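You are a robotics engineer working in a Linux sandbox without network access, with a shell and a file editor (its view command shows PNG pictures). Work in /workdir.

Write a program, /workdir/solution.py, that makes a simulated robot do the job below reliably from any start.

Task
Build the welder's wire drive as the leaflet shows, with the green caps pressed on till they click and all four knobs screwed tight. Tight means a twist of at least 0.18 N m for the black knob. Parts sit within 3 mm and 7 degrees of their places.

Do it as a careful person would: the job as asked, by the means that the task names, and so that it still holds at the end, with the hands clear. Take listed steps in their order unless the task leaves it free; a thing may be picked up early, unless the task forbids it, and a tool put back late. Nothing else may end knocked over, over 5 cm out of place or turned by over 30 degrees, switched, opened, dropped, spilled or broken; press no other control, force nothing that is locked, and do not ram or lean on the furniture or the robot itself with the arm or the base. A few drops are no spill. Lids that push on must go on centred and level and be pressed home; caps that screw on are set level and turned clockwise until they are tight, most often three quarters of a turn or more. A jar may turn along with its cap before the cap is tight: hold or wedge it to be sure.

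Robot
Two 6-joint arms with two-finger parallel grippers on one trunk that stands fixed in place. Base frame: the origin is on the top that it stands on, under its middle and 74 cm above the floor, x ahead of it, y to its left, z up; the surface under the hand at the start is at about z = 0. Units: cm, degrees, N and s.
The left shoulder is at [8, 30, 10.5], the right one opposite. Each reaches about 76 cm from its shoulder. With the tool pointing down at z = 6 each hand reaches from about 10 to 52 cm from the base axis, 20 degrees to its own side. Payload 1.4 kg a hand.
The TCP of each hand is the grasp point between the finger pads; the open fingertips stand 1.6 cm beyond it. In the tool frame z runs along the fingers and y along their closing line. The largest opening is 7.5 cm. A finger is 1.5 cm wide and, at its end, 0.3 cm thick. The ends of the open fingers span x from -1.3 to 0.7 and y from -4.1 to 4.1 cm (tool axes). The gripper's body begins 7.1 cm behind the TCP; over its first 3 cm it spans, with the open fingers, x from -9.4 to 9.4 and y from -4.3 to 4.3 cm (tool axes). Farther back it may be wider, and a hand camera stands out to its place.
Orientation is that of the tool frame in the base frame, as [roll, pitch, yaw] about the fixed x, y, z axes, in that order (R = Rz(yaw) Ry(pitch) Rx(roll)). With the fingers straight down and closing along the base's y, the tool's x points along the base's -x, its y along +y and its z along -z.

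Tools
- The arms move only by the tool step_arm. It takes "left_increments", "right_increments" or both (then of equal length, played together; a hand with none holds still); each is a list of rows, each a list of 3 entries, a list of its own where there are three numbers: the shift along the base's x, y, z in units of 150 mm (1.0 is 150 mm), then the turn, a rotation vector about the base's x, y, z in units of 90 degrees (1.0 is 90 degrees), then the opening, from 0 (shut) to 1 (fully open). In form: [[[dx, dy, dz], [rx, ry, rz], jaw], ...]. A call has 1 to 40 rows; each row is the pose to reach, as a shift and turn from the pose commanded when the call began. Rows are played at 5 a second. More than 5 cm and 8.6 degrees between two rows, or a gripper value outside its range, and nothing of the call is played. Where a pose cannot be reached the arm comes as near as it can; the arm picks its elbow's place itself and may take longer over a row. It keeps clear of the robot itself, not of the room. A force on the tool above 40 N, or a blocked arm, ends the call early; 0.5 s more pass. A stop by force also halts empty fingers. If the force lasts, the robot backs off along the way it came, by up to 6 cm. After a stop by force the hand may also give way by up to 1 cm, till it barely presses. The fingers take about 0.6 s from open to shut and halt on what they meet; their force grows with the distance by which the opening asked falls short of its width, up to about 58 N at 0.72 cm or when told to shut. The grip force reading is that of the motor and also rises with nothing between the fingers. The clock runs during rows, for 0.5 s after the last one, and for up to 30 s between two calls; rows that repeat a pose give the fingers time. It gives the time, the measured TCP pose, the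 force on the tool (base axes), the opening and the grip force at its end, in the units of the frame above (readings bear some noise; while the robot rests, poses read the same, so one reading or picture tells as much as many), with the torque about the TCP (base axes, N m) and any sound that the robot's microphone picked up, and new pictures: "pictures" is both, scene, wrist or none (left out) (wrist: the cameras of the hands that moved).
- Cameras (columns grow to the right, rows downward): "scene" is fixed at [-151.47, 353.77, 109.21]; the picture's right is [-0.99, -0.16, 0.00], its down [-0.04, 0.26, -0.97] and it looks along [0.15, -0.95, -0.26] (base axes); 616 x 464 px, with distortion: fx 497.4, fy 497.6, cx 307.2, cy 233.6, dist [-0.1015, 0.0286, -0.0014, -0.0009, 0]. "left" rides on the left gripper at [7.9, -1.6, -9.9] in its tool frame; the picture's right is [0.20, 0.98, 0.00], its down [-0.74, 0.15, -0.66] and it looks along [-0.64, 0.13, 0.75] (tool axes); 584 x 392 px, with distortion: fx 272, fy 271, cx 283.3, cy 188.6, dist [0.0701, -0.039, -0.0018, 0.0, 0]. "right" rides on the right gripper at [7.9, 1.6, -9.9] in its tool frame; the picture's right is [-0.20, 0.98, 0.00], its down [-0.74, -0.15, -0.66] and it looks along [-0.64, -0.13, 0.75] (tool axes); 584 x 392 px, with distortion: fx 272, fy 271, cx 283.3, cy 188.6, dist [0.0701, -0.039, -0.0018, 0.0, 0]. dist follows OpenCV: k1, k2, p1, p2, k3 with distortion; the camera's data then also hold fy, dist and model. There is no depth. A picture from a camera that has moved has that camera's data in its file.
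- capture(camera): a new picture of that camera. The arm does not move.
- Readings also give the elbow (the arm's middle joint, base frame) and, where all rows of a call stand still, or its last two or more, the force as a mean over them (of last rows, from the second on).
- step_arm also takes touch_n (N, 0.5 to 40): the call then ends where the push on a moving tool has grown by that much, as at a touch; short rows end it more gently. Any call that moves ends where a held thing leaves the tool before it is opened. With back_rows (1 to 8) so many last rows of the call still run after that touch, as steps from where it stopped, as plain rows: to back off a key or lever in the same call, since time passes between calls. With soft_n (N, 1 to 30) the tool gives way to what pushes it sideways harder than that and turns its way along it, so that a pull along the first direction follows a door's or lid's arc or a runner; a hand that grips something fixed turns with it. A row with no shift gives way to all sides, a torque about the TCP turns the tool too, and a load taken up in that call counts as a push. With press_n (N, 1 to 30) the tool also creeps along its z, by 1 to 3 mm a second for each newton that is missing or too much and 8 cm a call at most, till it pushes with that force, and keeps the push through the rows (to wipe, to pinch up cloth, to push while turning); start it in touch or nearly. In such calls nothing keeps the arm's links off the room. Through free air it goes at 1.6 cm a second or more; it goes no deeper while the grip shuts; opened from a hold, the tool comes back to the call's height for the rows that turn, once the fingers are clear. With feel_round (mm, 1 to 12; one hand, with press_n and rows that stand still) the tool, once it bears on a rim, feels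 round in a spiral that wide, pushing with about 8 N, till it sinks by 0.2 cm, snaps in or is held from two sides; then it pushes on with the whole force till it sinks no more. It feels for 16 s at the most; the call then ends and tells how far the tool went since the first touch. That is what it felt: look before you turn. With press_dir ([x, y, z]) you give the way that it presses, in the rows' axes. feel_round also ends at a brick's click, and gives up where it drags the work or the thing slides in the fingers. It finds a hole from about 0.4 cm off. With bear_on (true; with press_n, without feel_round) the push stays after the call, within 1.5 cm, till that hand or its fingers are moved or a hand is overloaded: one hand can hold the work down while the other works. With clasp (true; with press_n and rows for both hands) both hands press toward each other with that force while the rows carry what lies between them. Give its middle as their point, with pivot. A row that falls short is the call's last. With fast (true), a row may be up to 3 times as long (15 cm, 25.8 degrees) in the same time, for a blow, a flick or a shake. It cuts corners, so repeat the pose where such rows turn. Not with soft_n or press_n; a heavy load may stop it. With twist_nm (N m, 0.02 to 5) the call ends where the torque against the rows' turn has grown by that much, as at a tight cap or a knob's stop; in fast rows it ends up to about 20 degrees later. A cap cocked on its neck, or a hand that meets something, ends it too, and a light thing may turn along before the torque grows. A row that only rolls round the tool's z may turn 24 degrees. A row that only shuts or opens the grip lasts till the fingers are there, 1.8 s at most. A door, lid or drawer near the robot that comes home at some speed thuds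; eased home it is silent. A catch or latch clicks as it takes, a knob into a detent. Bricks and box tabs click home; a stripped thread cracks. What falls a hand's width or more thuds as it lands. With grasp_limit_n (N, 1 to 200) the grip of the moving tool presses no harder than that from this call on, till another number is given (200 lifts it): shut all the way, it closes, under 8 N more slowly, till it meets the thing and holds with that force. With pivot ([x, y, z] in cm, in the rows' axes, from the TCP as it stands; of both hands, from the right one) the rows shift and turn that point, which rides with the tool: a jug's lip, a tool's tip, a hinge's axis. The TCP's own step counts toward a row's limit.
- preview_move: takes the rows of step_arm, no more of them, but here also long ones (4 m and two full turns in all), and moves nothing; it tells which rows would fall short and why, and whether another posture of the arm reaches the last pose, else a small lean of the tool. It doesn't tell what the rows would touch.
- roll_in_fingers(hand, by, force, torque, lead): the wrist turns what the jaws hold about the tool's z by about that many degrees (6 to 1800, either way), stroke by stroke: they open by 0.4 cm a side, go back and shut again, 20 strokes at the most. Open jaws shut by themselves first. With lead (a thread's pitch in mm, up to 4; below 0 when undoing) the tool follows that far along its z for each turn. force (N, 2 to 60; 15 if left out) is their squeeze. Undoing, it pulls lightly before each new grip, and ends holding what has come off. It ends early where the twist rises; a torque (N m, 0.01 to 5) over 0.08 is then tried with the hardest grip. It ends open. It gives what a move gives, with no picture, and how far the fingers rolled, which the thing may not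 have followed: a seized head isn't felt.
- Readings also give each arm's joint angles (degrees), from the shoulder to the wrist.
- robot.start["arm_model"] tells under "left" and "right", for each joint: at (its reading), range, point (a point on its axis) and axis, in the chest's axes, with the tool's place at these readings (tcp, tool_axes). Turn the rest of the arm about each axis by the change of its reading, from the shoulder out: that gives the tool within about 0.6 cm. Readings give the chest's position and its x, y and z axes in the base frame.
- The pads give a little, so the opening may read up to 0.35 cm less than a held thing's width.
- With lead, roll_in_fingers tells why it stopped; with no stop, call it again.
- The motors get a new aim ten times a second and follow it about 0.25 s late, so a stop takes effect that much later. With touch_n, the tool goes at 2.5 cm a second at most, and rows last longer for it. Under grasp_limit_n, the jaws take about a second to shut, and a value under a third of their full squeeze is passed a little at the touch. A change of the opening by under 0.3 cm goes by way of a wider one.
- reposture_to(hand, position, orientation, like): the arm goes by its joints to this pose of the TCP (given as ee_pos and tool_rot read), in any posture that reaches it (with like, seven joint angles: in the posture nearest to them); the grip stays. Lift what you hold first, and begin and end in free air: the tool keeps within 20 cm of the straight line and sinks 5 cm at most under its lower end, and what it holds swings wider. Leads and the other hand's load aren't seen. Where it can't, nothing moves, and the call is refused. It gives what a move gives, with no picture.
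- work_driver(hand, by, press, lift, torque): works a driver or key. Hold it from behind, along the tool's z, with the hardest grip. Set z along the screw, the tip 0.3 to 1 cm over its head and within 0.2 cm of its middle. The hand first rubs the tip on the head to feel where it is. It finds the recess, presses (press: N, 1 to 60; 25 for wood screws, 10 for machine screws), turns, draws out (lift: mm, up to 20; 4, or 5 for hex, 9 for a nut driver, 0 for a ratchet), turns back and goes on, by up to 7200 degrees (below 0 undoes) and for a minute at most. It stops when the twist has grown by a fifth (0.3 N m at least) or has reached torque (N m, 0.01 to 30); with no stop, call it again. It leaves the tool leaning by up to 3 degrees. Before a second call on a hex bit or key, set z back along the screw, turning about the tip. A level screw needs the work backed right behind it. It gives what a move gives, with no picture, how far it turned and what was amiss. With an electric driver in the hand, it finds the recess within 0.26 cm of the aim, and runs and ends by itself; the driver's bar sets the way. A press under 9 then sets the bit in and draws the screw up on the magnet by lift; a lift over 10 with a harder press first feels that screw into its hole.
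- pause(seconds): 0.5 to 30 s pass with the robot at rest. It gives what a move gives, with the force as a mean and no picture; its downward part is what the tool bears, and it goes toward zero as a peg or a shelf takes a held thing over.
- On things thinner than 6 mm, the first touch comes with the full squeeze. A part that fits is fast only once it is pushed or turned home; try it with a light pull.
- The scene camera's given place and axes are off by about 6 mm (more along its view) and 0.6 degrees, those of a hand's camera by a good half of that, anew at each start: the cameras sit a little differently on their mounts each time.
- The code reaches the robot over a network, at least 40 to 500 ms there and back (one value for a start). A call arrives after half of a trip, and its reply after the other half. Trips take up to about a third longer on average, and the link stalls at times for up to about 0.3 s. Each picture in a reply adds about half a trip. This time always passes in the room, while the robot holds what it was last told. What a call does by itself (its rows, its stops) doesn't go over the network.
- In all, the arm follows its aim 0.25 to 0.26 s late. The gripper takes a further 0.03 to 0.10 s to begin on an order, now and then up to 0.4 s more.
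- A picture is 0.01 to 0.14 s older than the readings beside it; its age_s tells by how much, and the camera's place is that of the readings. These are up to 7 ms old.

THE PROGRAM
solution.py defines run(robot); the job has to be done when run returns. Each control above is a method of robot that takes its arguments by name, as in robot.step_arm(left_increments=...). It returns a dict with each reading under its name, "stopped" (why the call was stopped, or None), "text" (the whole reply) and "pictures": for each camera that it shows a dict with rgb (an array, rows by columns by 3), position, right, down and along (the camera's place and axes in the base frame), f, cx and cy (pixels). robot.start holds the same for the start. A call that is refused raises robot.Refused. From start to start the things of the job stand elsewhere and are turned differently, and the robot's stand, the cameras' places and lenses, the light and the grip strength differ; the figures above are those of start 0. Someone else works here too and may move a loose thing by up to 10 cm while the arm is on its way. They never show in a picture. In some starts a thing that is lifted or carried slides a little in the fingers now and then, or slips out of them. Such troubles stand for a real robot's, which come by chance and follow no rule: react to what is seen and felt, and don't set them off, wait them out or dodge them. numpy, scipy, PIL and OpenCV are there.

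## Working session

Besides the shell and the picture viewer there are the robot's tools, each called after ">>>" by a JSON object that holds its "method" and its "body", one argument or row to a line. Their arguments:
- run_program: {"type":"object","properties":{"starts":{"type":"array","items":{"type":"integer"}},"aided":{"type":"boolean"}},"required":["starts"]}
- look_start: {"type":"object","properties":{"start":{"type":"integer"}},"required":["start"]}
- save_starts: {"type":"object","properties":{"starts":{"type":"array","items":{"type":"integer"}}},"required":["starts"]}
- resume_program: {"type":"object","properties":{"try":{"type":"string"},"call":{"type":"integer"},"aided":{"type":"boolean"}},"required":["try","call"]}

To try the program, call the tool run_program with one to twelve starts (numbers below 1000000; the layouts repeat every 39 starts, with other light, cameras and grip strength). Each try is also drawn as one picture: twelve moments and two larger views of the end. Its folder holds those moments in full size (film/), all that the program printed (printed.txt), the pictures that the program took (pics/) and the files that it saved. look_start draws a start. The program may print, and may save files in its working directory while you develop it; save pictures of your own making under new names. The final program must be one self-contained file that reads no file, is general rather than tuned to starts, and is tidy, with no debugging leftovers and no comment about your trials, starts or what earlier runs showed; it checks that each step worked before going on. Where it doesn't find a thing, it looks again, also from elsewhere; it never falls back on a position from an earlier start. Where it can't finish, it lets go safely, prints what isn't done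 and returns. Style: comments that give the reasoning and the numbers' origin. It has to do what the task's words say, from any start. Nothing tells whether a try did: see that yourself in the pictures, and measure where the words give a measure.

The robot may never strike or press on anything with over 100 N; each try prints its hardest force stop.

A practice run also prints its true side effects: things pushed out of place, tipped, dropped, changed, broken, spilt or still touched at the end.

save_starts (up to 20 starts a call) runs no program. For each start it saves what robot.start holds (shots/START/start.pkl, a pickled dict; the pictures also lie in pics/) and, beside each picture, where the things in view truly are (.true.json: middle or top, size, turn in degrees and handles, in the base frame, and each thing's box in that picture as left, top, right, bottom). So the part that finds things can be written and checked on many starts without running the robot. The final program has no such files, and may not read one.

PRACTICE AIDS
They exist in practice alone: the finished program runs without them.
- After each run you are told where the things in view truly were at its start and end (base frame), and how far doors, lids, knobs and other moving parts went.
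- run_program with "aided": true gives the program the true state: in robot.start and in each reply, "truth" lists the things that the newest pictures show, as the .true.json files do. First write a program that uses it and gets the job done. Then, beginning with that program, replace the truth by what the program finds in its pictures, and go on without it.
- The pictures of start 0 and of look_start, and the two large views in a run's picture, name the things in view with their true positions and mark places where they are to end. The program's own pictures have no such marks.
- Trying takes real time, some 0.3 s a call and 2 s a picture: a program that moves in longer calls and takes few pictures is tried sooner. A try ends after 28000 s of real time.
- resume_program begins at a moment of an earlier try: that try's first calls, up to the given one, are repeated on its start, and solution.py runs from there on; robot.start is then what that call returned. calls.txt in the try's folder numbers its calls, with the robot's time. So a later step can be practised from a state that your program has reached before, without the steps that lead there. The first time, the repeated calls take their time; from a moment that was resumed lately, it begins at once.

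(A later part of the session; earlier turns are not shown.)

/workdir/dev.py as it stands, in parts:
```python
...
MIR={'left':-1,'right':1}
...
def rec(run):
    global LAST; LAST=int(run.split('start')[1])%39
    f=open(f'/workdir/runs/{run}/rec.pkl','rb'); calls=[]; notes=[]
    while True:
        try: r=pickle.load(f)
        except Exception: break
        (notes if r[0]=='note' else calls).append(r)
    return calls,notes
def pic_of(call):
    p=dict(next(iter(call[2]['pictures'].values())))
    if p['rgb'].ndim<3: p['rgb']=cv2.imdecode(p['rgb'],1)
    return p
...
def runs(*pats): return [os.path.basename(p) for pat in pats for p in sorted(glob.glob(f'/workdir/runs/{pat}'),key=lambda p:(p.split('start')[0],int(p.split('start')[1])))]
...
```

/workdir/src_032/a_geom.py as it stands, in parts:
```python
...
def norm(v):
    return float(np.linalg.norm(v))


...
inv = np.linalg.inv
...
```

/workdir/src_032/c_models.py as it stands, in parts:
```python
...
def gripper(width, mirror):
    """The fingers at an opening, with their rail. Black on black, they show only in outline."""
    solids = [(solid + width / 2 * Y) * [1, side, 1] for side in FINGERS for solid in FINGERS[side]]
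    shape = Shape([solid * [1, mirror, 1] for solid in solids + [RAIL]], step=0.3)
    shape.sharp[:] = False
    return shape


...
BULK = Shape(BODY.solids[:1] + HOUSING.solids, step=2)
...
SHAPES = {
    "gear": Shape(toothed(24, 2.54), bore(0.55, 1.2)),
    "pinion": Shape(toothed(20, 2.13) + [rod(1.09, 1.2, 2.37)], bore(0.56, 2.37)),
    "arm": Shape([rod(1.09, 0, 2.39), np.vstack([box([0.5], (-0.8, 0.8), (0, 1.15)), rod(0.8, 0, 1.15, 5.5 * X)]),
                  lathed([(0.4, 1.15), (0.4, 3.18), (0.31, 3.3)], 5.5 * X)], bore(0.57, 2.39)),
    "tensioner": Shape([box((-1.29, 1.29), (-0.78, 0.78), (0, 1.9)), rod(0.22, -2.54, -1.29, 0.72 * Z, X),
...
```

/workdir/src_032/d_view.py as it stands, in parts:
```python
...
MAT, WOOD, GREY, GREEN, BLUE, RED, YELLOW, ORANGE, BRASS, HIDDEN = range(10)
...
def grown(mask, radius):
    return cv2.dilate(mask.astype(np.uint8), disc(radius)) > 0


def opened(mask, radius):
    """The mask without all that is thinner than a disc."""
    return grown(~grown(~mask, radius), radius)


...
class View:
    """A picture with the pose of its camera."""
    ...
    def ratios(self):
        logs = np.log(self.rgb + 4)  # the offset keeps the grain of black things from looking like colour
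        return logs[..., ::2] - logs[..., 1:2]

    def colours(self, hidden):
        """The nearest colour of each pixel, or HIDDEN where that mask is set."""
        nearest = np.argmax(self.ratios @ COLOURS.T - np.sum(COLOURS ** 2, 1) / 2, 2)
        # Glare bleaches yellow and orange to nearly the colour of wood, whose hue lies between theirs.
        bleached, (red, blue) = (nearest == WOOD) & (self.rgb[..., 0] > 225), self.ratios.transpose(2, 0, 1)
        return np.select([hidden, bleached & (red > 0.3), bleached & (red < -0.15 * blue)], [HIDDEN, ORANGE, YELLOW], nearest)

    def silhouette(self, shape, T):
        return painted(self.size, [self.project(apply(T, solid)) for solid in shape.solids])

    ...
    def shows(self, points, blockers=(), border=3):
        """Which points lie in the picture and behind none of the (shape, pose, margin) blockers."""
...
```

View /workdir/pics/m2.png

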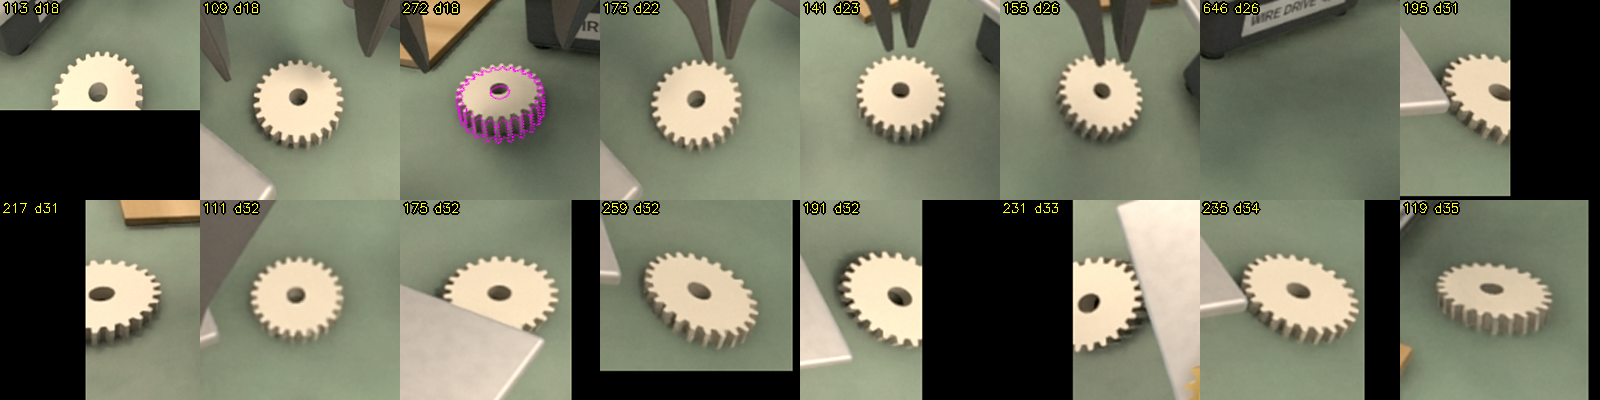

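View /workdir/pics/m.png

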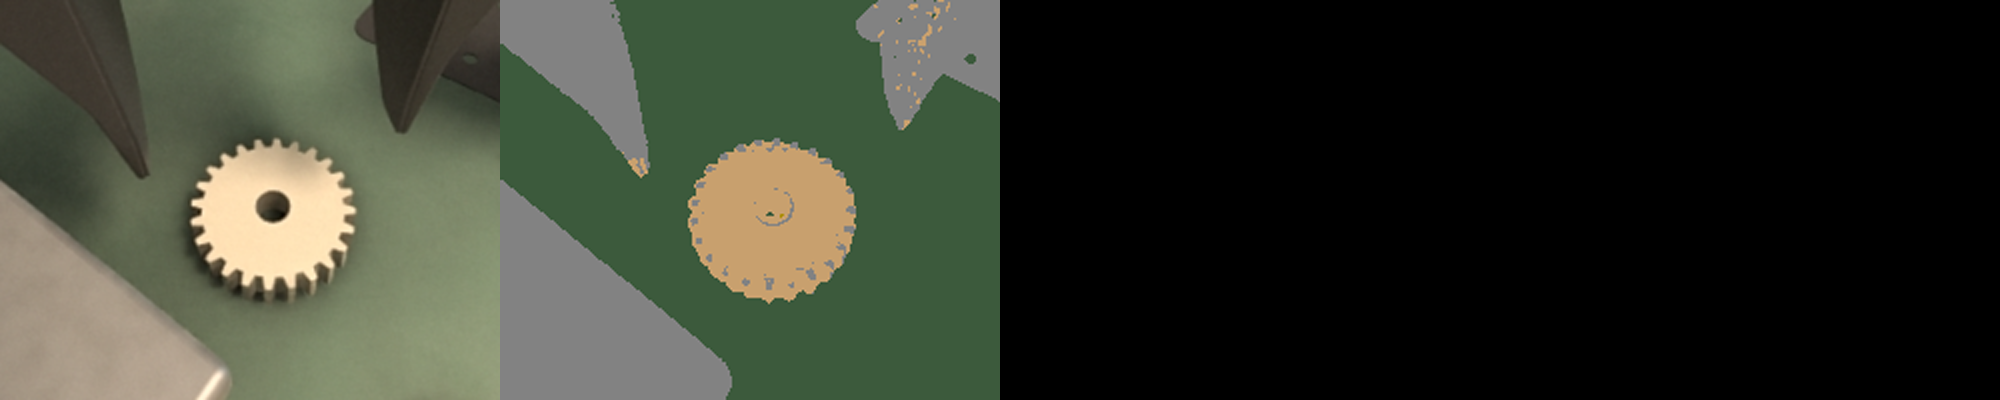

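```bash
cd /workdir && cat src/d_view.py
```

```text
# ----------------------------------------------------------------------------
# Pictures, and fitting a shape's edges to them.
# ----------------------------------------------------------------------------
def moved(T, change, about):
    """T after a small move: a turn (last three numbers) about a point, then a shift."""
    return shifted(turned(T, rot(change[3:]), about), change[:3])


def spread_of(shift, turn, arm=(0, 0, 0)):
    """Columns of one-sigma moves: shifts, and turns about a point that lies `arm` behind the thing."""
    spread = np.eye(6)
    spread[:3, 3:] = np.radians(np.cross(np.eye(3), arm).T)
    return spread * np.r_[np.broadcast_to(shift, 3), np.broadcast_to(turn, 3)]


# Colours as log(red / green) and log(blue / green), measured in pictures. Shade hardly changes these ratios.
COLOURS = np.array([(-0.2, -0.1), (0.25, -0.42), (-0.03, 0.03), (-0.79, -0.52), (-0.34, 0.55), (1.1, -0.15),
                    (0.15, -1.0), (0.56, -0.73), (0.17, -0.73)], np.float32)
MAT, WOOD, GREY, GREEN, BLUE, RED, YELLOW, ORANGE, BRASS, HIDDEN = range(10)


def disc(radius):
    return cv2.getStructuringElement(cv2.MORPH_ELLIPSE, (2 * int(radius) + 1,) * 2)


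def grown(mask, radius):
    return cv2.dilate(mask.astype(np.uint8), disc(radius)) > 0


def opened(mask, radius):
    """The mask without all that is thinner than a disc."""
    return grown(~grown(~mask, radius), radius)


def painted(size, polygons):
    """A mask of that width and height with the hulls of these sets of pixels filled."""
    mask = np.zeros(tuple(size)[::-1], np.uint8)
    for pixels in polygons:
        cv2.fillConvexPoly(mask, cv2.convexHull(np.round(pixels * 16).astype(np.int32)), 1, shift=4)
    return mask > 0


def patches(mask):
    """The number of each cell's connected patch, and that patch's area."""
    _, numbers, stats, _ = cv2.connectedComponentsWithStats(mask.astype(np.uint8), connectivity=4)
    return numbers, stats[numbers, cv2.CC_STAT_AREA] * mask


class Match:
    """A fitted pose, its information matrix, and how much of the edge length was found."""

    def __init__(self, T, information=None, support=0.0, length=0.0):
        self.T, self.information, self.support, self.length = T, information, support, length


class View:
    """A picture with the pose of its camera."""

    def __init__(self, picture, camera):
        self.camera = camera
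        self.focal = np.array([picture["f"], picture["fy"]])
        self.centre = np.array([picture["cx"], picture["cy"]])
        self.lens = picture["dist"]
        self.rgb = cv2.GaussianBlur(np.asarray(picture["rgb"], np.float32), (0, 0), 0.6)
        self.size = np.array(self.rgb.shape[1::-1])
        self.slopes = [cv2.Scharr(self.rgb, -1, *order, scale=1 / 32) for order in ((1, 0), (0, 1))]
        self.grain = float(np.median(np.linalg.norm(self.slopes[0][::4, ::4], axis=2)))

    @property
    def eye(self):
        return self.camera[:3, 3]

    def seen_from(self, camera):
        view = copy.copy(self)
        view.camera = camera
        return view

    def ratios(self):
        logs = np.log(self.rgb + 4)  # the offset keeps the grain of black things from looking like colour
        return logs[..., ::2] - logs[..., 1:2]

    def colours(self, hidden):
        """The nearest colour of each pixel, or HIDDEN where that mask is set."""
        nearest = np.argmax(self.ratios @ COLOURS.T - np.sum(COLOURS ** 2, 1) / 2, 2)
        # Glare bleaches yellow and orange to nearly the colour of wood, whose hue lies between theirs.
        bleached, (red, blue) = (nearest == WOOD) & (self.rgb[..., 0] > 225), self.ratios.transpose(2, 0, 1)
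        return np.select([hidden, bleached & (red > 0.3), bleached & (red < -0.15 * blue)], [HIDDEN, ORANGE, YELLOW], nearest)

    def silhouette(self, shape, T):
        return painted(self.size, [self.project(apply(T, solid)) for solid in shape.solids])

    def sample(self, image, points, outside):
        pixels = np.round(self.project(points)).astype(int)
        inside = np.clip(pixels, 0, self.size - 1)
        return np.where((inside == pixels).all(-1), image[inside[..., 1], inside[..., 0]], outside)

    def scale(self, point):
        """Pixels to a cm at that point."""
        return self.focal[0] / max((point - self.eye) @ self.camera[:3, 2], 1.0)

    def across(self, one, other):
        """How far apart two points are across the line of sight, which a picture tells to a millimetre."""
        return norm(np.cross(one - other, unit(other - self.eye)))

    def at_height(self, pixel, z):
        ray = self.rays(pixel)
        return self.eye + ray * (z - self.eye[2]) / min(ray[2], -0.01)

    def distort(self, flat):
        k1, k2, p1, p2, k3 = self.lens
        x, y = flat[..., 0], flat[..., 1]
        r2 = np.minimum(x * x + y * y, 2.0)  # beyond the picture's corners the series folds back
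        scale = 1 + r2 * (k1 + r2 * (k2 + r2 * k3))
        return np.stack([x * scale + 2 * p1 * x * y + p2 * (r2 + 2 * x * x),
                         y * scale + 2 * p2 * x * y + p1 * (r2 + 2 * y * y)], -1)

    def project(self, points):
        local = (points - self.eye) @ self.camera[:3, :3]
        flat = np.clip(local[..., :2] / np.maximum(local[..., 2:], 1e-3), -5, 5)
        return self.distort(flat) * self.focal + self.centre

    def rays(self, pixels):
        flat = seen = (np.asarray(pixels, float) - self.centre) / self.focal
        for _ in range(4):
            flat = flat + seen - self.distort(flat)
        return unit(np.concatenate([flat, np.ones_like(flat[..., :1])], -1)) @ self.camera[:3, :3].T

    def shows(self, points, blockers=(), border=3):
        """Which points lie in the picture and behind none of the (shape, pose, margin) blockers."""
        pixels = self.project(points)
        shown = ((pixels > border) & (pixels < self.size - 1 - border)).all(1)
        for shape, T, margin in blockers:
            back = inv(T)
            shown[shown] = ~shape.hides(apply(back, points[shown]), apply(back, self.eye), margin)
        return shown

    def outline(self, shape, T, blockers):
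        """The visible edge samples: their points, pixels, normals and lengths in pixels."""
        points, strokes = shape.edges_from(apply(inv(T), self.eye))
        points, strokes = apply(T, points), strokes @ T[:3, :3].T
        shown = self.shows(points, blockers)
        pixels = self.project(points[shown])
        along = self.project(points[shown] + strokes[shown]) - pixels
        return points[shown], pixels, unit(along)[:, ::-1] * [1, -1], np.linalg.norm(along, axis=1)

    def crossings(self, pixels, normals, reach):
        """Offsets and strengths (0 to 1) of the clearest edges that cross each search line."""
        offsets = np.arange(-reach - 0.5, reach + 0.6, 0.5)
        grid = (pixels[:, None] + normals[:, None] * offsets[:, None]).astype(np.float32)
        dx, dy = (cv2.remap(slope, grid, None, cv2.INTER_CUBIC) for slope in self.slopes)
        nx, ny = normals.T.astype(np.float32)[:, :, None, None]
        across = np.linalg.norm(dx * nx + dy * ny, axis=2)
        along = np.linalg.norm(dx * ny - dy * nx, axis=2)[:, 1:-1]
        before, here, after = across[:, :-2], across[:, 1:-1], across[:, 2:]
        # An edge counts by how far it stands out of the grain and of the shading at that brightness.
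        bright = cv2.remap(self.rgb, grid, None, cv2.INTER_LINEAR).mean(2)[:, 1:-1]
        clear = np.maximum(here - along - self.grain, 0) * ((here > before) & (here >= after))
        strength = clear / (clear + 1.5 + self.grain + 0.05 * bright)
        exact = offsets[1:-1] + 0.25 * (after - before) / np.maximum(2 * here - before - after, 1e-6)
        best = np.argsort(-strength, axis=1)[:, :min(2 + int(reach / 3), 7)]
        return np.take_along_axis(exact, best, 1), np.take_along_axis(strength, best, 1)

    def fit(self, shape, T, spread, blockers=()):
        """Lay a shape's edges on the picture's, from the guess T with the doubts `spread`.

        The first round searches the whole range of doubt from many random starts; later rounds
        only polish. Each sample is drawn softly to the edges near it, so gaps and clutter do no harm.
        """
        about = apply(T, shape.middle)
        count = spread.shape[1]
        state = np.zeros(count)
        for first in (True, False, False):
            change = spread @ state
            points, pixels, normals, lengths = self.outline(shape, moved(T, change, about), blockers)
            if len(points) < 8:
                return Match(T)
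            push = np.stack([np.sum((self.project(points + 0.01 * axis) - pixels) * normals, 1) * 100
                             for axis in (X, Y, Z)], 1)
            effect = np.hstack([push, np.radians(np.cross(points - about - change[:3], push))])
            lever = effect @ spread
            reach = np.clip(2.5 * np.median(np.linalg.norm(lever, axis=1)) + 2, 3, 30) if first else 3
            offsets, strengths = self.crossings(pixels, normals, reach)
            weights = lengths / 5  # errors along an edge are alike over about five pixels

            def pull(steps, blur):
                misses = (offsets - (steps @ lever.T)[..., None]).astype(np.float32)
                return strengths * np.exp(-np.minimum(0.5 * (misses / np.float32(blur)) ** 2, 30))

            def merit(steps, blur):
                return np.log(0.15 + pull(steps, blur).max(2)) @ weights - 0.5 * np.sum((state + steps) ** 2, 1)

            steps, blur = np.zeros((1, count)), max(reach / 7, 1.0)
            if reach > 3:
                steps = np.vstack([steps, np.random.default_rng(0).normal(size=(int(30 * reach), count))])
                steps = steps[np.argsort(-merit(steps, blur))[:int(reach)]]
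            for blur in np.geomspace(blur, 0.7, 9 if first else 4):
                shares = pull(steps, blur)
                shares *= (weights / (0.15 + shares.sum(2)))[..., None] / blur ** 2
                stiffness = (lever.T * shares.sum(2)[:, None]) @ lever + np.eye(count)
                force = np.sum(shares * offsets, 2) @ lever - state
                steps = np.linalg.solve(stiffness, force[..., None])[..., 0]
            best = np.argmax(merit(steps, 0.8))
            state = state + steps[best]
        found = pull(steps[best][None], 1.0)[0].max(1)
        return Match(moved(T, spread @ state, about), (effect.T * shares[best].sum(1)) @ effect,
                     float(found @ lengths / lengths.sum()), float(lengths.sum()))
```

```bash
cd /workdir && cat > t61.py <<'E'
"""colour cast per camera: mat, wood, gear, plate"""
from dev import *
from multiprocessing import Pool
cv2.setNumThreads(1)
def one(run):
    try: calls,notes=rec(run)
    except Exception: return []
    D={}
    for _,tag,d in [x for x in notes if x[1]=='notice'][:40]:
        try: p=pic_of(calls[d['n']]); v=View(p,d['camera'])
        except Exception: continue
        c=v.colours(np.zeros((392,584),bool)); E=D.setdefault(d['h'],{})
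        for k,m in (('mat',opened(c==MAT,6)),('wood',opened(c==WOOD,12))):
            if m.sum()>8000: E.setdefault(k,[]).append(np.median(v.ratios[m],0))
        for x in d['loose']:
            if x[0] in ('gear','steel','roller','pinion','yellow','orange') and norm(x[1][:3,3]-v.eye)<35 and v.shows(x[1][None,:3,3],[(gripper(round(d['w'],1),MIR[d['h']]),d['camera']@inv(d['mount']),1),(BULK,d['body'],1)],30)[0]:
                m=~grown(~v.silhouette(SHAPES[x[0]],x[1]),3)
                if m.sum()>50: E.setdefault(x[0],[]).append(np.median(v.ratios[m],0))
    return [(run,h,{k:np.array(x) for k,x in E.items()}) for h,E in D.items()]
if __name__=='__main__':
    R={r.split('start')[1]:r for r in runs('01[0-9]*','020*','022*','032*') if os.path.exists(f'runs/{r}/rec.pkl') and os.path.getsize(f'runs/{r}/rec.pkl')>1e6}
    out=sum(Pool(2).map(one,list(R.values()),1),[]); pickle.dump(out,open('cast.pkl','wb'))
    out=[o for o in out if 'mat' in o[2]]; out.sort(key=lambda o:np.median(o[2]['mat']@[1,-1])); print(len(out))
    for run,h,E in out[:8]+out[len(out)//2-2:len(out)//2+2]+out[-8:]: print(run,h[0],' '.join(f"{k} {np.median(E[k],0)}" for k in ('mat','wood','gear','steel','pinion') if k in E),E['mat'].std(0))
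    for k in 'wood','gear','steel','roller','pinion','yellow','orange':
        A=np.array([[np.median(E[k],0),np.median(E['mat'],0)] for _,_,E in out if k in E and len(E[k])>1]); print(k,len(A),A[:,0].mean(0),'raw sd',A[:,0].std(0),'balanced sd',(A[:,0]-A[:,1]).std(0),'mat',A[:,1].mean(0))
E
python t61.py
```

```text
60
032_start20 r mat [-0.24 -0.04] wood [ 0.15 -0.29] gear [-0.02 -0.02] steel [-0.06  0.06] pinion [ 0.11 -0.71] [0.02 0.01]
020_start1 r mat [-0.25 -0.05] wood [ 0.14 -0.28] steel [-0.06  0.06] [0.02 0.01]
032_start31 r mat [-0.24 -0.06] wood [ 0.15 -0.29] gear [-0.   -0.01] pinion [ 0.14 -0.65] [0.03 0.01]
020_start1 l mat [-0.22 -0.05] wood [ 0.14 -0.29] gear [-0.02 -0.02] steel [-0.08  0.05] pinion [ 0.12 -0.58] [0.02 0.01]
032_start31 l mat [-0.22 -0.05] wood [ 0.16 -0.3 ] steel [-0.05  0.05] [0.01 0.  ]
016_start0 r mat [-0.26 -0.09] wood [ 0.13 -0.32] gear [-0.03 -0.06] steel [-0.03  0.01] [0.02 0.01]
022_start48 r mat [-0.26 -0.1 ] wood [ 0.13 -0.34] gear [-0.03 -0.03] steel [-0.08  0.02] pinion [ 0.12 -0.63] [0.02 0.01]
022_start41 r mat [-0.22 -0.06] wood [ 0.17 -0.31] gear [ 0.   -0.02] steel [-0.06  0.04] pinion [ 0.2  -0.71] [0.02 0.01]
032_start16 l mat [-0.2  -0.11] wood [ 0.18 -0.35] steel [-0.01  0.  ] pinion [ 0.17 -0.74] [0.02 0.01]
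032_start28 l mat [-0.18 -0.1 ] wood [ 0.18 -0.36] steel [-0.02  0.01] pinion [ 0.17 -0.77] [0.02 0.01]
032_start16 r mat [-0.2  -0.12] wood [ 0.17 -0.37] gear [ 0.   -0.08] steel [-0.03 -0.01] pinion [ 0.17 -0.74] [0.02 0.01]
019_start13 r mat [-0.2  -0.11] wood [ 0.17 -0.35] [0.02 0.01]
022_start47 r mat [-0.15 -0.14] wood [ 0.21 -0.4 ] gear [ 0.05 -0.12] steel [ 0.01 -0.03] [0.02 0.01]
022_start53 r mat [-0.15 -0.15] wood [ 0.22 -0.4 ] gear [ 0.05 -0.11] steel [ 0.01 -0.04] pinion [ 0.22 -0.76] [0.02 0.01]
032_start25 l mat [-0.14 -0.14] wood [ 0.24 -0.39] gear [ 0.05 -0.08] steel [ 0.04 -0.03] pinion [ 0.32 -0.88] [0.02 0.01]
022_start49 l mat [-0.15 -0.15] wood [ 0.24 -0.41] gear [ 0.06 -0.09] steel [ 0.01 -0.03] pinion [ 0.28 -0.87] [0.01 0.01]
032_start27 l mat [-0.15 -0.16] wood [ 0.23 -0.41] gear [ 0.06 -0.12] steel [ 0.   -0.01] pinion [ 0.33 -0.92] [0.02 0.01]
022_start47 l mat [-0.14 -0.15] wood [ 0.22 -0.4 ] gear [ 0.05 -0.11] steel [ 0.01 -0.04] pinion [ 0.26 -0.76] [0.02 0.01]
022_start54 l mat [-0.16 -0.19] wood [ 0.23 -0.44] gear [ 0.04 -0.13] steel [ 0.02 -0.07] pinion [ 0.22 -0.78] [0.02 0.01]
032_start29 r mat [-0.1  -0.25] wood [ 0.29 -0.5 ] gear [ 0.08 -0.2 ] steel [ 0.04 -0.11] pinion [ 0.29 -0.86] [0.01 0.  ]
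wood 60 [ 0.18 -0.36] raw sd [0.03 0.04] balanced sd [0.01 0.01] mat [-0.2  -0.11]
gear 43 [ 0.01 -0.07] raw sd [0.02 0.04] balanced sd [0.02 0.02] mat [-0.19 -0.11]
steel 51 [-0.02  0.  ] raw sd [0.03 0.03] balanced sd [0.02 0.01] mat [-0.2  -0.11]
roller 42 [-0.06  0.07] raw sd [0.04 0.04] balanced sd [0.02 0.02] mat [-0.2  -0.11]
pinion 23 [ 0.2  -0.74] raw sd [0.06 0.1 ] balanced sd [0.05 0.09] mat [-0.19 -0.12]
yellow 51 [ 0.2  -1.14] raw sd [0.04 0.16] balanced sd [0.03 0.15] mat [-0.2  -0.11]
orange 23 [ 0.64 -0.8 ] raw sd [0.06 0.11] balanced sd [0.05 0.09] mat [-0.2  -0.11]
```

```bash
cd /workdir && cat src/x_dev.py src/x_full.py | cut -c1-220; cat head.txt; cat mkfinal.py
```

```text
import pickle, time, os, traceback
NAME={'white drive gear':'gear','brass pinion':'pinion','grooved steel roller':'steel','black pressure roller':'roller','green axle cap':'cap','black knob':'knob','blue pressure arm':'arm','red tensioner':'tensioner','ye
np.set_printoptions(precision=2,suppress=True,linewidth=200)
cv2.setNumThreads(1)
class Spy:
    """records calls, pictures and truth"""
    def __init__(s,robot):
        s.r=robot; s.start=robot.start; s.Refused=robot.Refused; s.f=open('rec.pkl','wb'); s.txt=open('log.txt','w',buffering=1); s.n=0; s.last=robot.start; s.truth=robot.start.get('truth'); s.npic=0
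        pickle.dump(('start',{},robot.start),s.f)
    def __getattr__(s,name):
        def call(**kw):
            o=getattr(s.r,name)(**kw)
            if name=='preview_move': s.asked=s.__dict__.get('asked',0)+1; return o
            s.n+=1; s.truth=o.get('truth') or s.truth
            for t in o.get('truth') or []:
                if t['name']=='wire drive body': s.by=t['centre'][1]
            if name!='capture': s.last=o
            else: s.npic+=1
            c=dict(o); c['pictures']={h:{**p,'rgb':cv2.imencode('.png',p['rgb'],[cv2.IMWRITE_PNG_COMPRESSION,1])[1]} for h,p in (o.get('pictures') or {}).items()}
            pickle.dump((name,kw,c),s.f); s.f.flush()
            extra=[l for l in o['text'].split('\n') if not l.startswith(('left_','right_','head pan','time','chest','left joints','right joints','stops so far','stopped in row'))]
            if name!='capture' and (extra or o['stopped']): log('   >>',o['stopped'],'|',' | '.join(extra))
            return o
        return call
    def pace(s):
        s.t0=s.__dict__.get('t0',time.time())
        if s.last['time']-s.r.start['time']>LIMIT or open('log.txt').read().count('TROUBLE')>TROUBLES: raise RuntimeError('dev limit')
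    def note(s,tag,data): pickle.dump(('note',tag,data),s.f)
def log(*a): print(f"{SPY.n} {SPY.last['time']:.0f}s c{time.process_time():.0f}",*a,file=SPY.txt)
def spy(robot):
    global SPY
    SPY=Spy(robot); old=Bench.notice
    def notice(self,arm,view,*a,**k):
        r=old(self,arm,view,*a,**k)
        SPY.note('notice',dict(n=SPY.n,h=arm.name,camera=view.camera,mount=arm.mount,w=arm.width,body=self.body,stands=[x.calibration.stand for x in self.arms],loose=[(p.kind,p.T,p.distance,p.score) for p in self.loose],
        return r
    Bench.notice=notice
    return SPY
def save_map(bench,name='map.png'):
    f=bench.floor; im=np.zeros((*f.bare.shape,3),'uint8'); im[f.bare]=(70,110,70); im[f.board>0]=(80,140,180); im[f.blocked>0]=(90,90,90); im[f.tall>0]=(60,60,140); im[f.beyond>0]=(30,30,60); im[f.leaflet>0]=(160,60,160)
    for sh,T in bench.things(): im[cells_round(apply(T,sh.corners))]=(255,255,255)
    cv2.imwrite(name,im[70:][::-1,::-1])
def true_error(s,part):
    """true minus believed middle in body frame"""
    tr=SPY.truth or []
    c=[t for t in tr if NAME.get(t['name'])==part.kind]
    if not c or 'by' not in SPY.__dict__: return ''
    m=apply(pose(None,(31.75,SPY.by,6.2))@inv(s.bench.body),part.middle); t=min(c,key=lambda t:norm(t['centre']-m))
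    return f"TRUE {t['centre']-m} tilt {t['tilt']} yaw {t['yaw']}" if norm(t['centre']-m)<4 else ''
def save_state(s):
    b=s.bench; parts=b.loose+b.built; SPY.pace()
    if any(a.held for a in b.arms): return
    d=dict(body=b.body,floor=b.floor.__dict__,parts=[p.__dict__ for p in parts],nloose=len(b.loose),seats=[(parts.index(x.part) if x.part else None,x.done,x.T) for x in s.seats],used=[a.name for a in s.arms],by=SPY.__dic
           arms=[dict(mount=a.mount,state=a.calibration.state,sightings=a.calibration.sightings,aim=a.aim,opening=a.opening) for a in b.arms],start={k:v for k,v in SPY.first.items()})
    d['start']['pictures']={h:d['start']['pictures'][h] for h in ('left','right')}
    import gzip; pickle.dump(d,gzip.open(f"state_{SPY.last['time']:.1f}.pkl",'wb',1)); log('STATE',SPY.last['time'],'call',SPY.n+SPY.__dict__.get('asked',0))
def restore(s,d):
    b=s.bench; b.body=d['body']; b.floor.__dict__.update(d['floor']); parts=[Part('gear',None) for p in d['parts']]; b.mishaps=d['mishaps']; s.link.clicks=d.get('clicks',0)
    for p,x in zip(parts,d['parts']): p.__dict__.update(x)
    b.loose,b.built=parts[:d['nloose']],parts[d['nloose']:]
    for x,(n,done,T) in zip(s.seats,d['seats']): x.part,x.done,x.T=None if n is None else parts[n],done,T
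    for a,x in zip(b.arms,d['arms']): a.mount,a.aim,a.opening=x['mount'],x['aim'],x['opening']; a.calibration.sightings=x['sightings']; a.calibration.adopt(x['state'])
    s.arms=[a for n in d['used'] for a in b.arms if a.name==n]
def make(robot,cls):
    """a new job, or one restored from the saved state that fits the resumed moment"""
    import glob,gzip
    r=spy(robot); SPY.first=robot.start
    if robot.start['time']<1: return cls(r)
    now=robot.start; F=glob.glob(f"../*_{os.getcwd().split('_')[-1]}/state_*.pkl"); d=pickle.load(gzip.open(min(F,key=lambda f:(round(abs(float(f.split('_')[-1][:-4])+.05-now['time']),1),-os.path.getmtime(f))))); r.start
    if d['by'] is not None: SPY.by=d['by']
    restore(s,d); return s
LIMIT,TROUBLES=3000,16
def run(robot):
    s=make(robot,Job)
    try: s.build(); print('ALL DONE')
    except Exception as e: log(traceback.format_exc()); print('EXC',e)
    save_map(s.bench); log('END',sum(x.done for x in s.seats)); s.withdraw()
"""Build the welder's wire drive.

The hand cameras find the drive's body, and its known shape calibrates each arm. They then map the table and find
the parts. In the leaflet's order each part is picked up, passed on or set upright by way of the table where need
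be, measured in the fingers, lowered into its seat and checked in a picture. Caps are pressed until they click and
knobs are turned until they stand the twist. After any setback the robot looks again and plans anew.
"""
import glob,re
s=''.join(open(f).read() for f in sorted(glob.glob('/workdir/src/[a-w]_*.py')))
s=s.replace('''        if self.bench.body is None:
            self.get_bearings()''','        self.get_bearings()')
s=''.join(l for l in s.splitlines(True) if not re.match(r'\s*(log\(|SPY\.|save_state\()',l))
open('/workdir/final.py','w').write(open('/workdir/head.txt').read()+s); compile(s,'f','exec'); print(len(s.splitlines()),'lines')
```

```bash
cd /workdir && grep -v "search" runs/032_start20/log.txt | sed -n '/^19[0-9] /,/^2[4-9][0-9] /p' | cut -c1-170 | head -22; echo; sed -n '/^16[0-9] /,/^17[0-9] /p' runs/032_start25/log.txt | cut -c1-170; echo; sed -n '/^26[0-9] /,/^29[0-9] /p' runs/032_start27/log.txt | cut -c1-170;  echo; grep -B6 -A5 "knob does not get tight" runs/032_start16/log.txt | cut -c1-170; grep -B4 -A3 "body does not show" runs/032_start16/log.txt | cut -c1-170
```

```text
192 327s c42   hold w 2.11 sup 0.54 0.54 [-0.01  0.01  0.29] [ 0.9  -0.96  0.4 ]
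192 327s c42 fit_in cost 1.5 lean 7 [  9.  12.  99.  69.  85. -50.]
193 330s c42    >> stopped in row 11 (right hand): the held thing left the tool; the commanded pose is now the measured one | 
193 330s c42 TROUBLE the right arm was stopped on its way: stopped in row 11 (right hand): the held thing left the tool; the commanded pose is now the measured one
194 331s c42 LOST arm [ 29.96 -25.87  14.87]
196 336s c43 TROUBLE there is no way to take the arm
196 336s c43 STATE 335.6 call 205
198 339s c44 TROUBLE there is no way to take the arm
198 339s c44 STATE 338.8 call 208
200 342s c45 TROUBLE there is no way to take the arm
200 342s c45 STATE 342.1 call 211
212 370s c51 approach arm [ 27.63 -14.95   2.51] 0 right cost 4.6 lean 15 score 13.0 [0.99 0.66] False TRUE [-0.38  0.36  0.09] tilt 0 yaw -161.0
214 373s c52 approach arm [ 27.63 -14.9    2.51] 0 right cost 4.6 lean 15 score 18.2 [0.06 0.14] False TRUE [-0.37  0.31  0.09] tilt 0 yaw -161.0
218 378s c52   at grasp [ 0.04 -0.02  0.09]
221 381s c52   hold w 2.09 sup 0.61 0.62 [-0.14 -0.04  0.12] [ 0.49 -0.55  0.01]
221 381s c52 fit_in cost 1.1 lean 14 [  6.   5. 106.  59.  90.   1.]
223 384s c52   hold w 2.09 sup 0.61 0.61 [-0.    0.01 -0.01] [ 0.18 -0.02  0.27]
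223 384s c52   body sup 0.57 [ 0.1  -0.15  0.06] [-0.29  0.09  0.07]
223 384s c52   part [-0.05 -0.16  4.81] tilt 0.4 TRUE [-0.08  0.07  0.06] tilt 0 yaw -123.0
225 386s c52   above [-0.06 -0.02  4.02]
226 387s c52   down 2.82 [-0.07 -0.07  2.81] [0.1, 0.1, 0.1]
227 389s c52   down 1.62 [ 0.02 -0.04  1.68] [3.7, 0.0, 1.5]

160 352s c42 approach arm [ 24.97 -32.68   1.67] 0 right cost 4.5 lean 15 score 13.6 [0.2  0.11] False TRUE [-0.32  0.32  0.03] tilt 0 yaw 14.0
163 358s c42   at grasp [-0.04  0.03  0.01]
166 361s c42   hold w 1.41 sup 0.03 0.06 [0.15 0.   0.03] [-0.06 -0.12  0.27]
166 361s c42 TROUBLE the arm is not in the fingers as it should be
167 362s c42    >> stopped in row 1 (right hand): the held thing left the tool; the commanded pose is now the measured one | 
167 362s c42 LOST arm [ 24.55 -31.78   5.85]
170 369s c43 approach arm [52.92 32.07  2.6 ] 0 left cost 5.4 lean 22 score 12.0 [0.18 0.27] False TRUE [-0.4  -0.09  0.  ] tilt 0 yaw 176.0

262 545s c55   body sup 0.57 [0.01 0.02 0.03] [ 0.23 -0.08  0.03]
262 545s c55   RESULT yellow sup 0.57 off 0.05 turn 2.5 TRUE [-0.01 -0.02  0.04] tilt 0 yaw 90.0
262 545s c55 STATE 545.1 call 284
265 562s c63 approach yellow [52.68 24.25  0.59] 1 left cost 19.8 lean 23 score 3.0 [0.3  6.81] True TRUE [0.08 0.1  0.01] tilt 90 yaw 68.0
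268 569s c63   at grasp [ 0.02 -0.12 -0.9 ]
270 572s c63 TROUBLE the fingers missed the yellow
270 572s c63 STATE 572.1 call 296
272 581s c68 approach yellow [52.72 24.33  0.58] 1 left cost 23.6 lean 22 score 9.3 [0.08 0.09] True TRUE [0.05 0.02 0.02] tilt 90 yaw 68.0
276 588s c69   at grasp [-0.07 -0.02 -0.96]
278 591s c69 TROUBLE the fingers missed the yellow
278 591s c69 STATE 591.2 call 304
280 603s c77 approach yellow [52.67 24.52  0.6 ] 1 left cost 24.3 lean 38 score 5.1 [0.2  1.03] True TRUE [ 0.1  -0.17 -0.  ] tilt 90 yaw 68.0
285 612s c77   at grasp [-0.07  0.03  0.14]
288 616s c77   hold w 3.90 sup 0.57 0.58 [-0.09  0.1  -0.  ] [ 1.02  0.19 -0.54]
290 621s c77   hold w 3.90 sup 0.46 0.48 [-0.06  0.03  0.05] [-0.19 -0.04  0.01]

867 1430s c93     twist 0.18 0.07 56.0
868 1431s c93     twist 0.15 0.08 56.4
869 1432s c93     twist 0.22 0.09 56.1
870 1432s c93     twist 0.19 0.07 56.1
871 1433s c93     twist 0.11 -0.02 56.0
871 1433s c93    stroke 5.11 lag 0.11 [-0.   -0.11 -0.22] [1.4, 2.5, 0.2] -0.02
876 1438s c93 TROUBLE the knob does not get tight
876 1438s c93 STATE 1438.4 call 915
876 1438s c93 tighten right 248 lean 0
878 1440s c93   body sup 0.47 [ 0.04 -0.09  0.01] [-0.43 -0.01  0.16]
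883 1446s c93    >> stopped in row 3 (right hand): the torque grew by the amount asked; the commanded pose is now the measured one | 
883 1446s c93    stroke 5.11 lag -0.09 [ 0.11 -0.07 -0.01] [0.8, 1.6, 0.2] -0.01
435 658s c67   hold w 2.90 sup 0.79 0.79 [-0.16 -0.01 -0.16] [-0.1   0.37 -0.24]
435 658s c67 fit_in cost 1.8 lean 23 [ 41.  -1. 111.  48. 106.  44.]
437 661s c67   hold w 2.90 sup 0.78 0.78 [0.   0.   0.01] [-0.06 -0.01 -0.24]
437 661s c72   body sup 0.24 [ 5.38 -2.01  0.25] [ 0.41 -0.3  -1.73]
437 661s c72 TROUBLE the body does not show as it should
440 670s c72   hold w 2.90 sup 0.78 0.79 [ 0.01 -0.   -0.02] [-0.35  0.08 -0.75]
443 674s c72   set down [ 42.02 -35.89   1.1 ] [0.03 0.11 0.25] [0.0, 0.8, 0.7]
449 684s c73 approach roller [ 41.9  -35.82   1.47] 0 right cost 4.3 lean 0 score 14.0 [0.29 0.57] False 
```

```bash
cd /workdir && sed -n '/^7[5-9][0-9] /,/^9[0-2][0-9] /p' runs/032_start16/log.txt | grep -v "  body" | cut -c1-120 | awk '/twist/{printf "%s ",$5; next}{print}' | tail -40; sed -n '/^883 /,/^9[0-9][0-9] .*STATE/p' runs/032_start16/log.txt | cut -c1-120 | awk '/twist/{printf "%s ",$5; next}{print}'; python see.py 032_start16 437; cp pics/m.png pics/m2.png; python see.py 032_start27 265 272 280
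```

```text
751 1276s c92    stroke 2.00 lag 0.08 [ 0.09 -0.14 -0.3 ] [4.4, 2.9, 4.1] 0.03
756 1292s c92    stroke 2.67 lag 0.12 [ 0.05 -0.08 -0.3 ] [1.6, 1.0, 2.5] 0.05
0.13 0.13 0.20 0.12 0.08 0.12 766 1306s c92    stroke 2.71 lag 0.12 [-0.11  0.01 -0.19] [-0.8, -1.5, 0.4] 0.07
0.13 0.15 0.14 0.09 0.12 0.14 776 1315s c92    stroke 2.76 lag 0.14 [-0.04 -0.07 -0.14] [-3.8, -3.9, -0.2] 0.11
0.07 0.14 0.10 0.16 0.18 0.17 786 1323s c92    stroke 2.80 lag 0.17 [-0.06 -0.02 -0.18] [-1.3, -1.4, -0.2] 0.03
0.11 0.15 0.17 0.15 0.10 0.12 796 1332s c92    stroke 2.84 lag 0.12 [-0.13  0.01 -0.21] [-0.8, -0.1, 0.0] 0.05
0.11 0.18 0.18 0.18 0.11 0.15 806 1340s c92    stroke 2.89 lag 0.15 [-0.2   0.12 -0.24] [-2.1, -2.0, 1.7] 0.12
0.14 0.14 0.09 0.10 0.10 0.10 816 1349s c92    stroke 2.93 lag 0.10 [-0.1   0.03 -0.26] [-3.2, -4.1, 0.1] 0.04
821 1360s c92    stroke 3.60 lag 0.08 [ 0.07 -0.13 -0.35] [-0.4, 0.2, 4.2] 0.07
826 1377s c92    stroke 4.27 lag 0.08 [ 0.06 -0.08 -0.36] [2.3, 2.0, 1.7] 0.04
831 1393s c93    stroke 4.93 lag 0.11 [ 0.09 -0.08 -0.37] [1.6, 1.4, 2.6] 0.09
0.15 0.13 0.16 0.16 0.10 0.11 841 1407s c93    stroke 4.98 lag 0.11 [-0.11 -0.01 -0.18] [-2.7, -2.5, 0.3] 0.08
0.14 0.17 0.19 0.14 0.15 0.12 851 1416s c93    stroke 5.02 lag 0.12 [-0.06 -0.06 -0.19] [-4.7, -3.3, -0.6] 0.07
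0.14 0.19 0.20 0.14 0.11 0.12 861 1425s c93    stroke 5.07 lag 0.12 [-0.15 -0.05 -0.27] [-5.0, -3.7, -0.1] 0.02
0.15 0.18 0.15 0.22 0.19 0.11 871 1433s c93    stroke 5.11 lag 0.11 [-0.   -0.11 -0.22] [1.4, 2.5, 0.2] -0.02
876 1438s c93 TROUBLE the knob does not get tight
876 1438s c93 STATE 1438.4 call 915
876 1438s c93 tighten right 248 lean 0
883 1446s c93    >> stopped in row 3 (right hand): the torque grew by the amount asked; the commanded pose is now the me
883 1446s c93    stroke 5.11 lag -0.09 [ 0.11 -0.07 -0.01] [0.8, 1.6, 0.2] -0.01
-0.07 -0.02 -0.03 0.02 0.02 0.02 893 1455s c94    stroke 5.18 lag 0.02 [-0.07  0.   -0.03] [-1.0, -0.5, -0.2] 0.01
898 1467s c94    stroke 5.84 lag -0.07 [ 0.05 -0.15 -0.31] [-0.7, 0.0, -0.2] 0.07
903 1480s c94    >> stopped in row 10 (right hand): the torque grew by the amount asked; the commanded pose is now the m
883 1446s c93    >> stopped in row 3 (right hand): the torque grew by the amount asked; the commanded pose is now the me
883 1446s c93    stroke 5.11 lag -0.09 [ 0.11 -0.07 -0.01] [0.8, 1.6, 0.2] -0.01
-0.07 -0.02 -0.03 0.02 0.02 0.02 893 1455s c94    stroke 5.18 lag 0.02 [-0.07  0.   -0.03] [-1.0, -0.5, -0.2] 0.01
898 1467s c94    stroke 5.84 lag -0.07 [ 0.05 -0.15 -0.31] [-0.7, 0.0, -0.2] 0.07
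903 1480s c94    >> stopped in row 10 (right hand): the torque grew by the amount asked; the commanded pose is now the m
903 1480s c94    stroke 6.00 lag -0.09 [-0.08  0.19 -0.31] [0.6, 0.9, 0.8] -0.09
0.20 0.31 909 1486s c94    stroke 6.00 lag 0.31 [-0.08 -0.05 -0.28] [0.6, -0.5, 1.2] 0.23
913 1490s c94 STATE 1489.9 call 952
```

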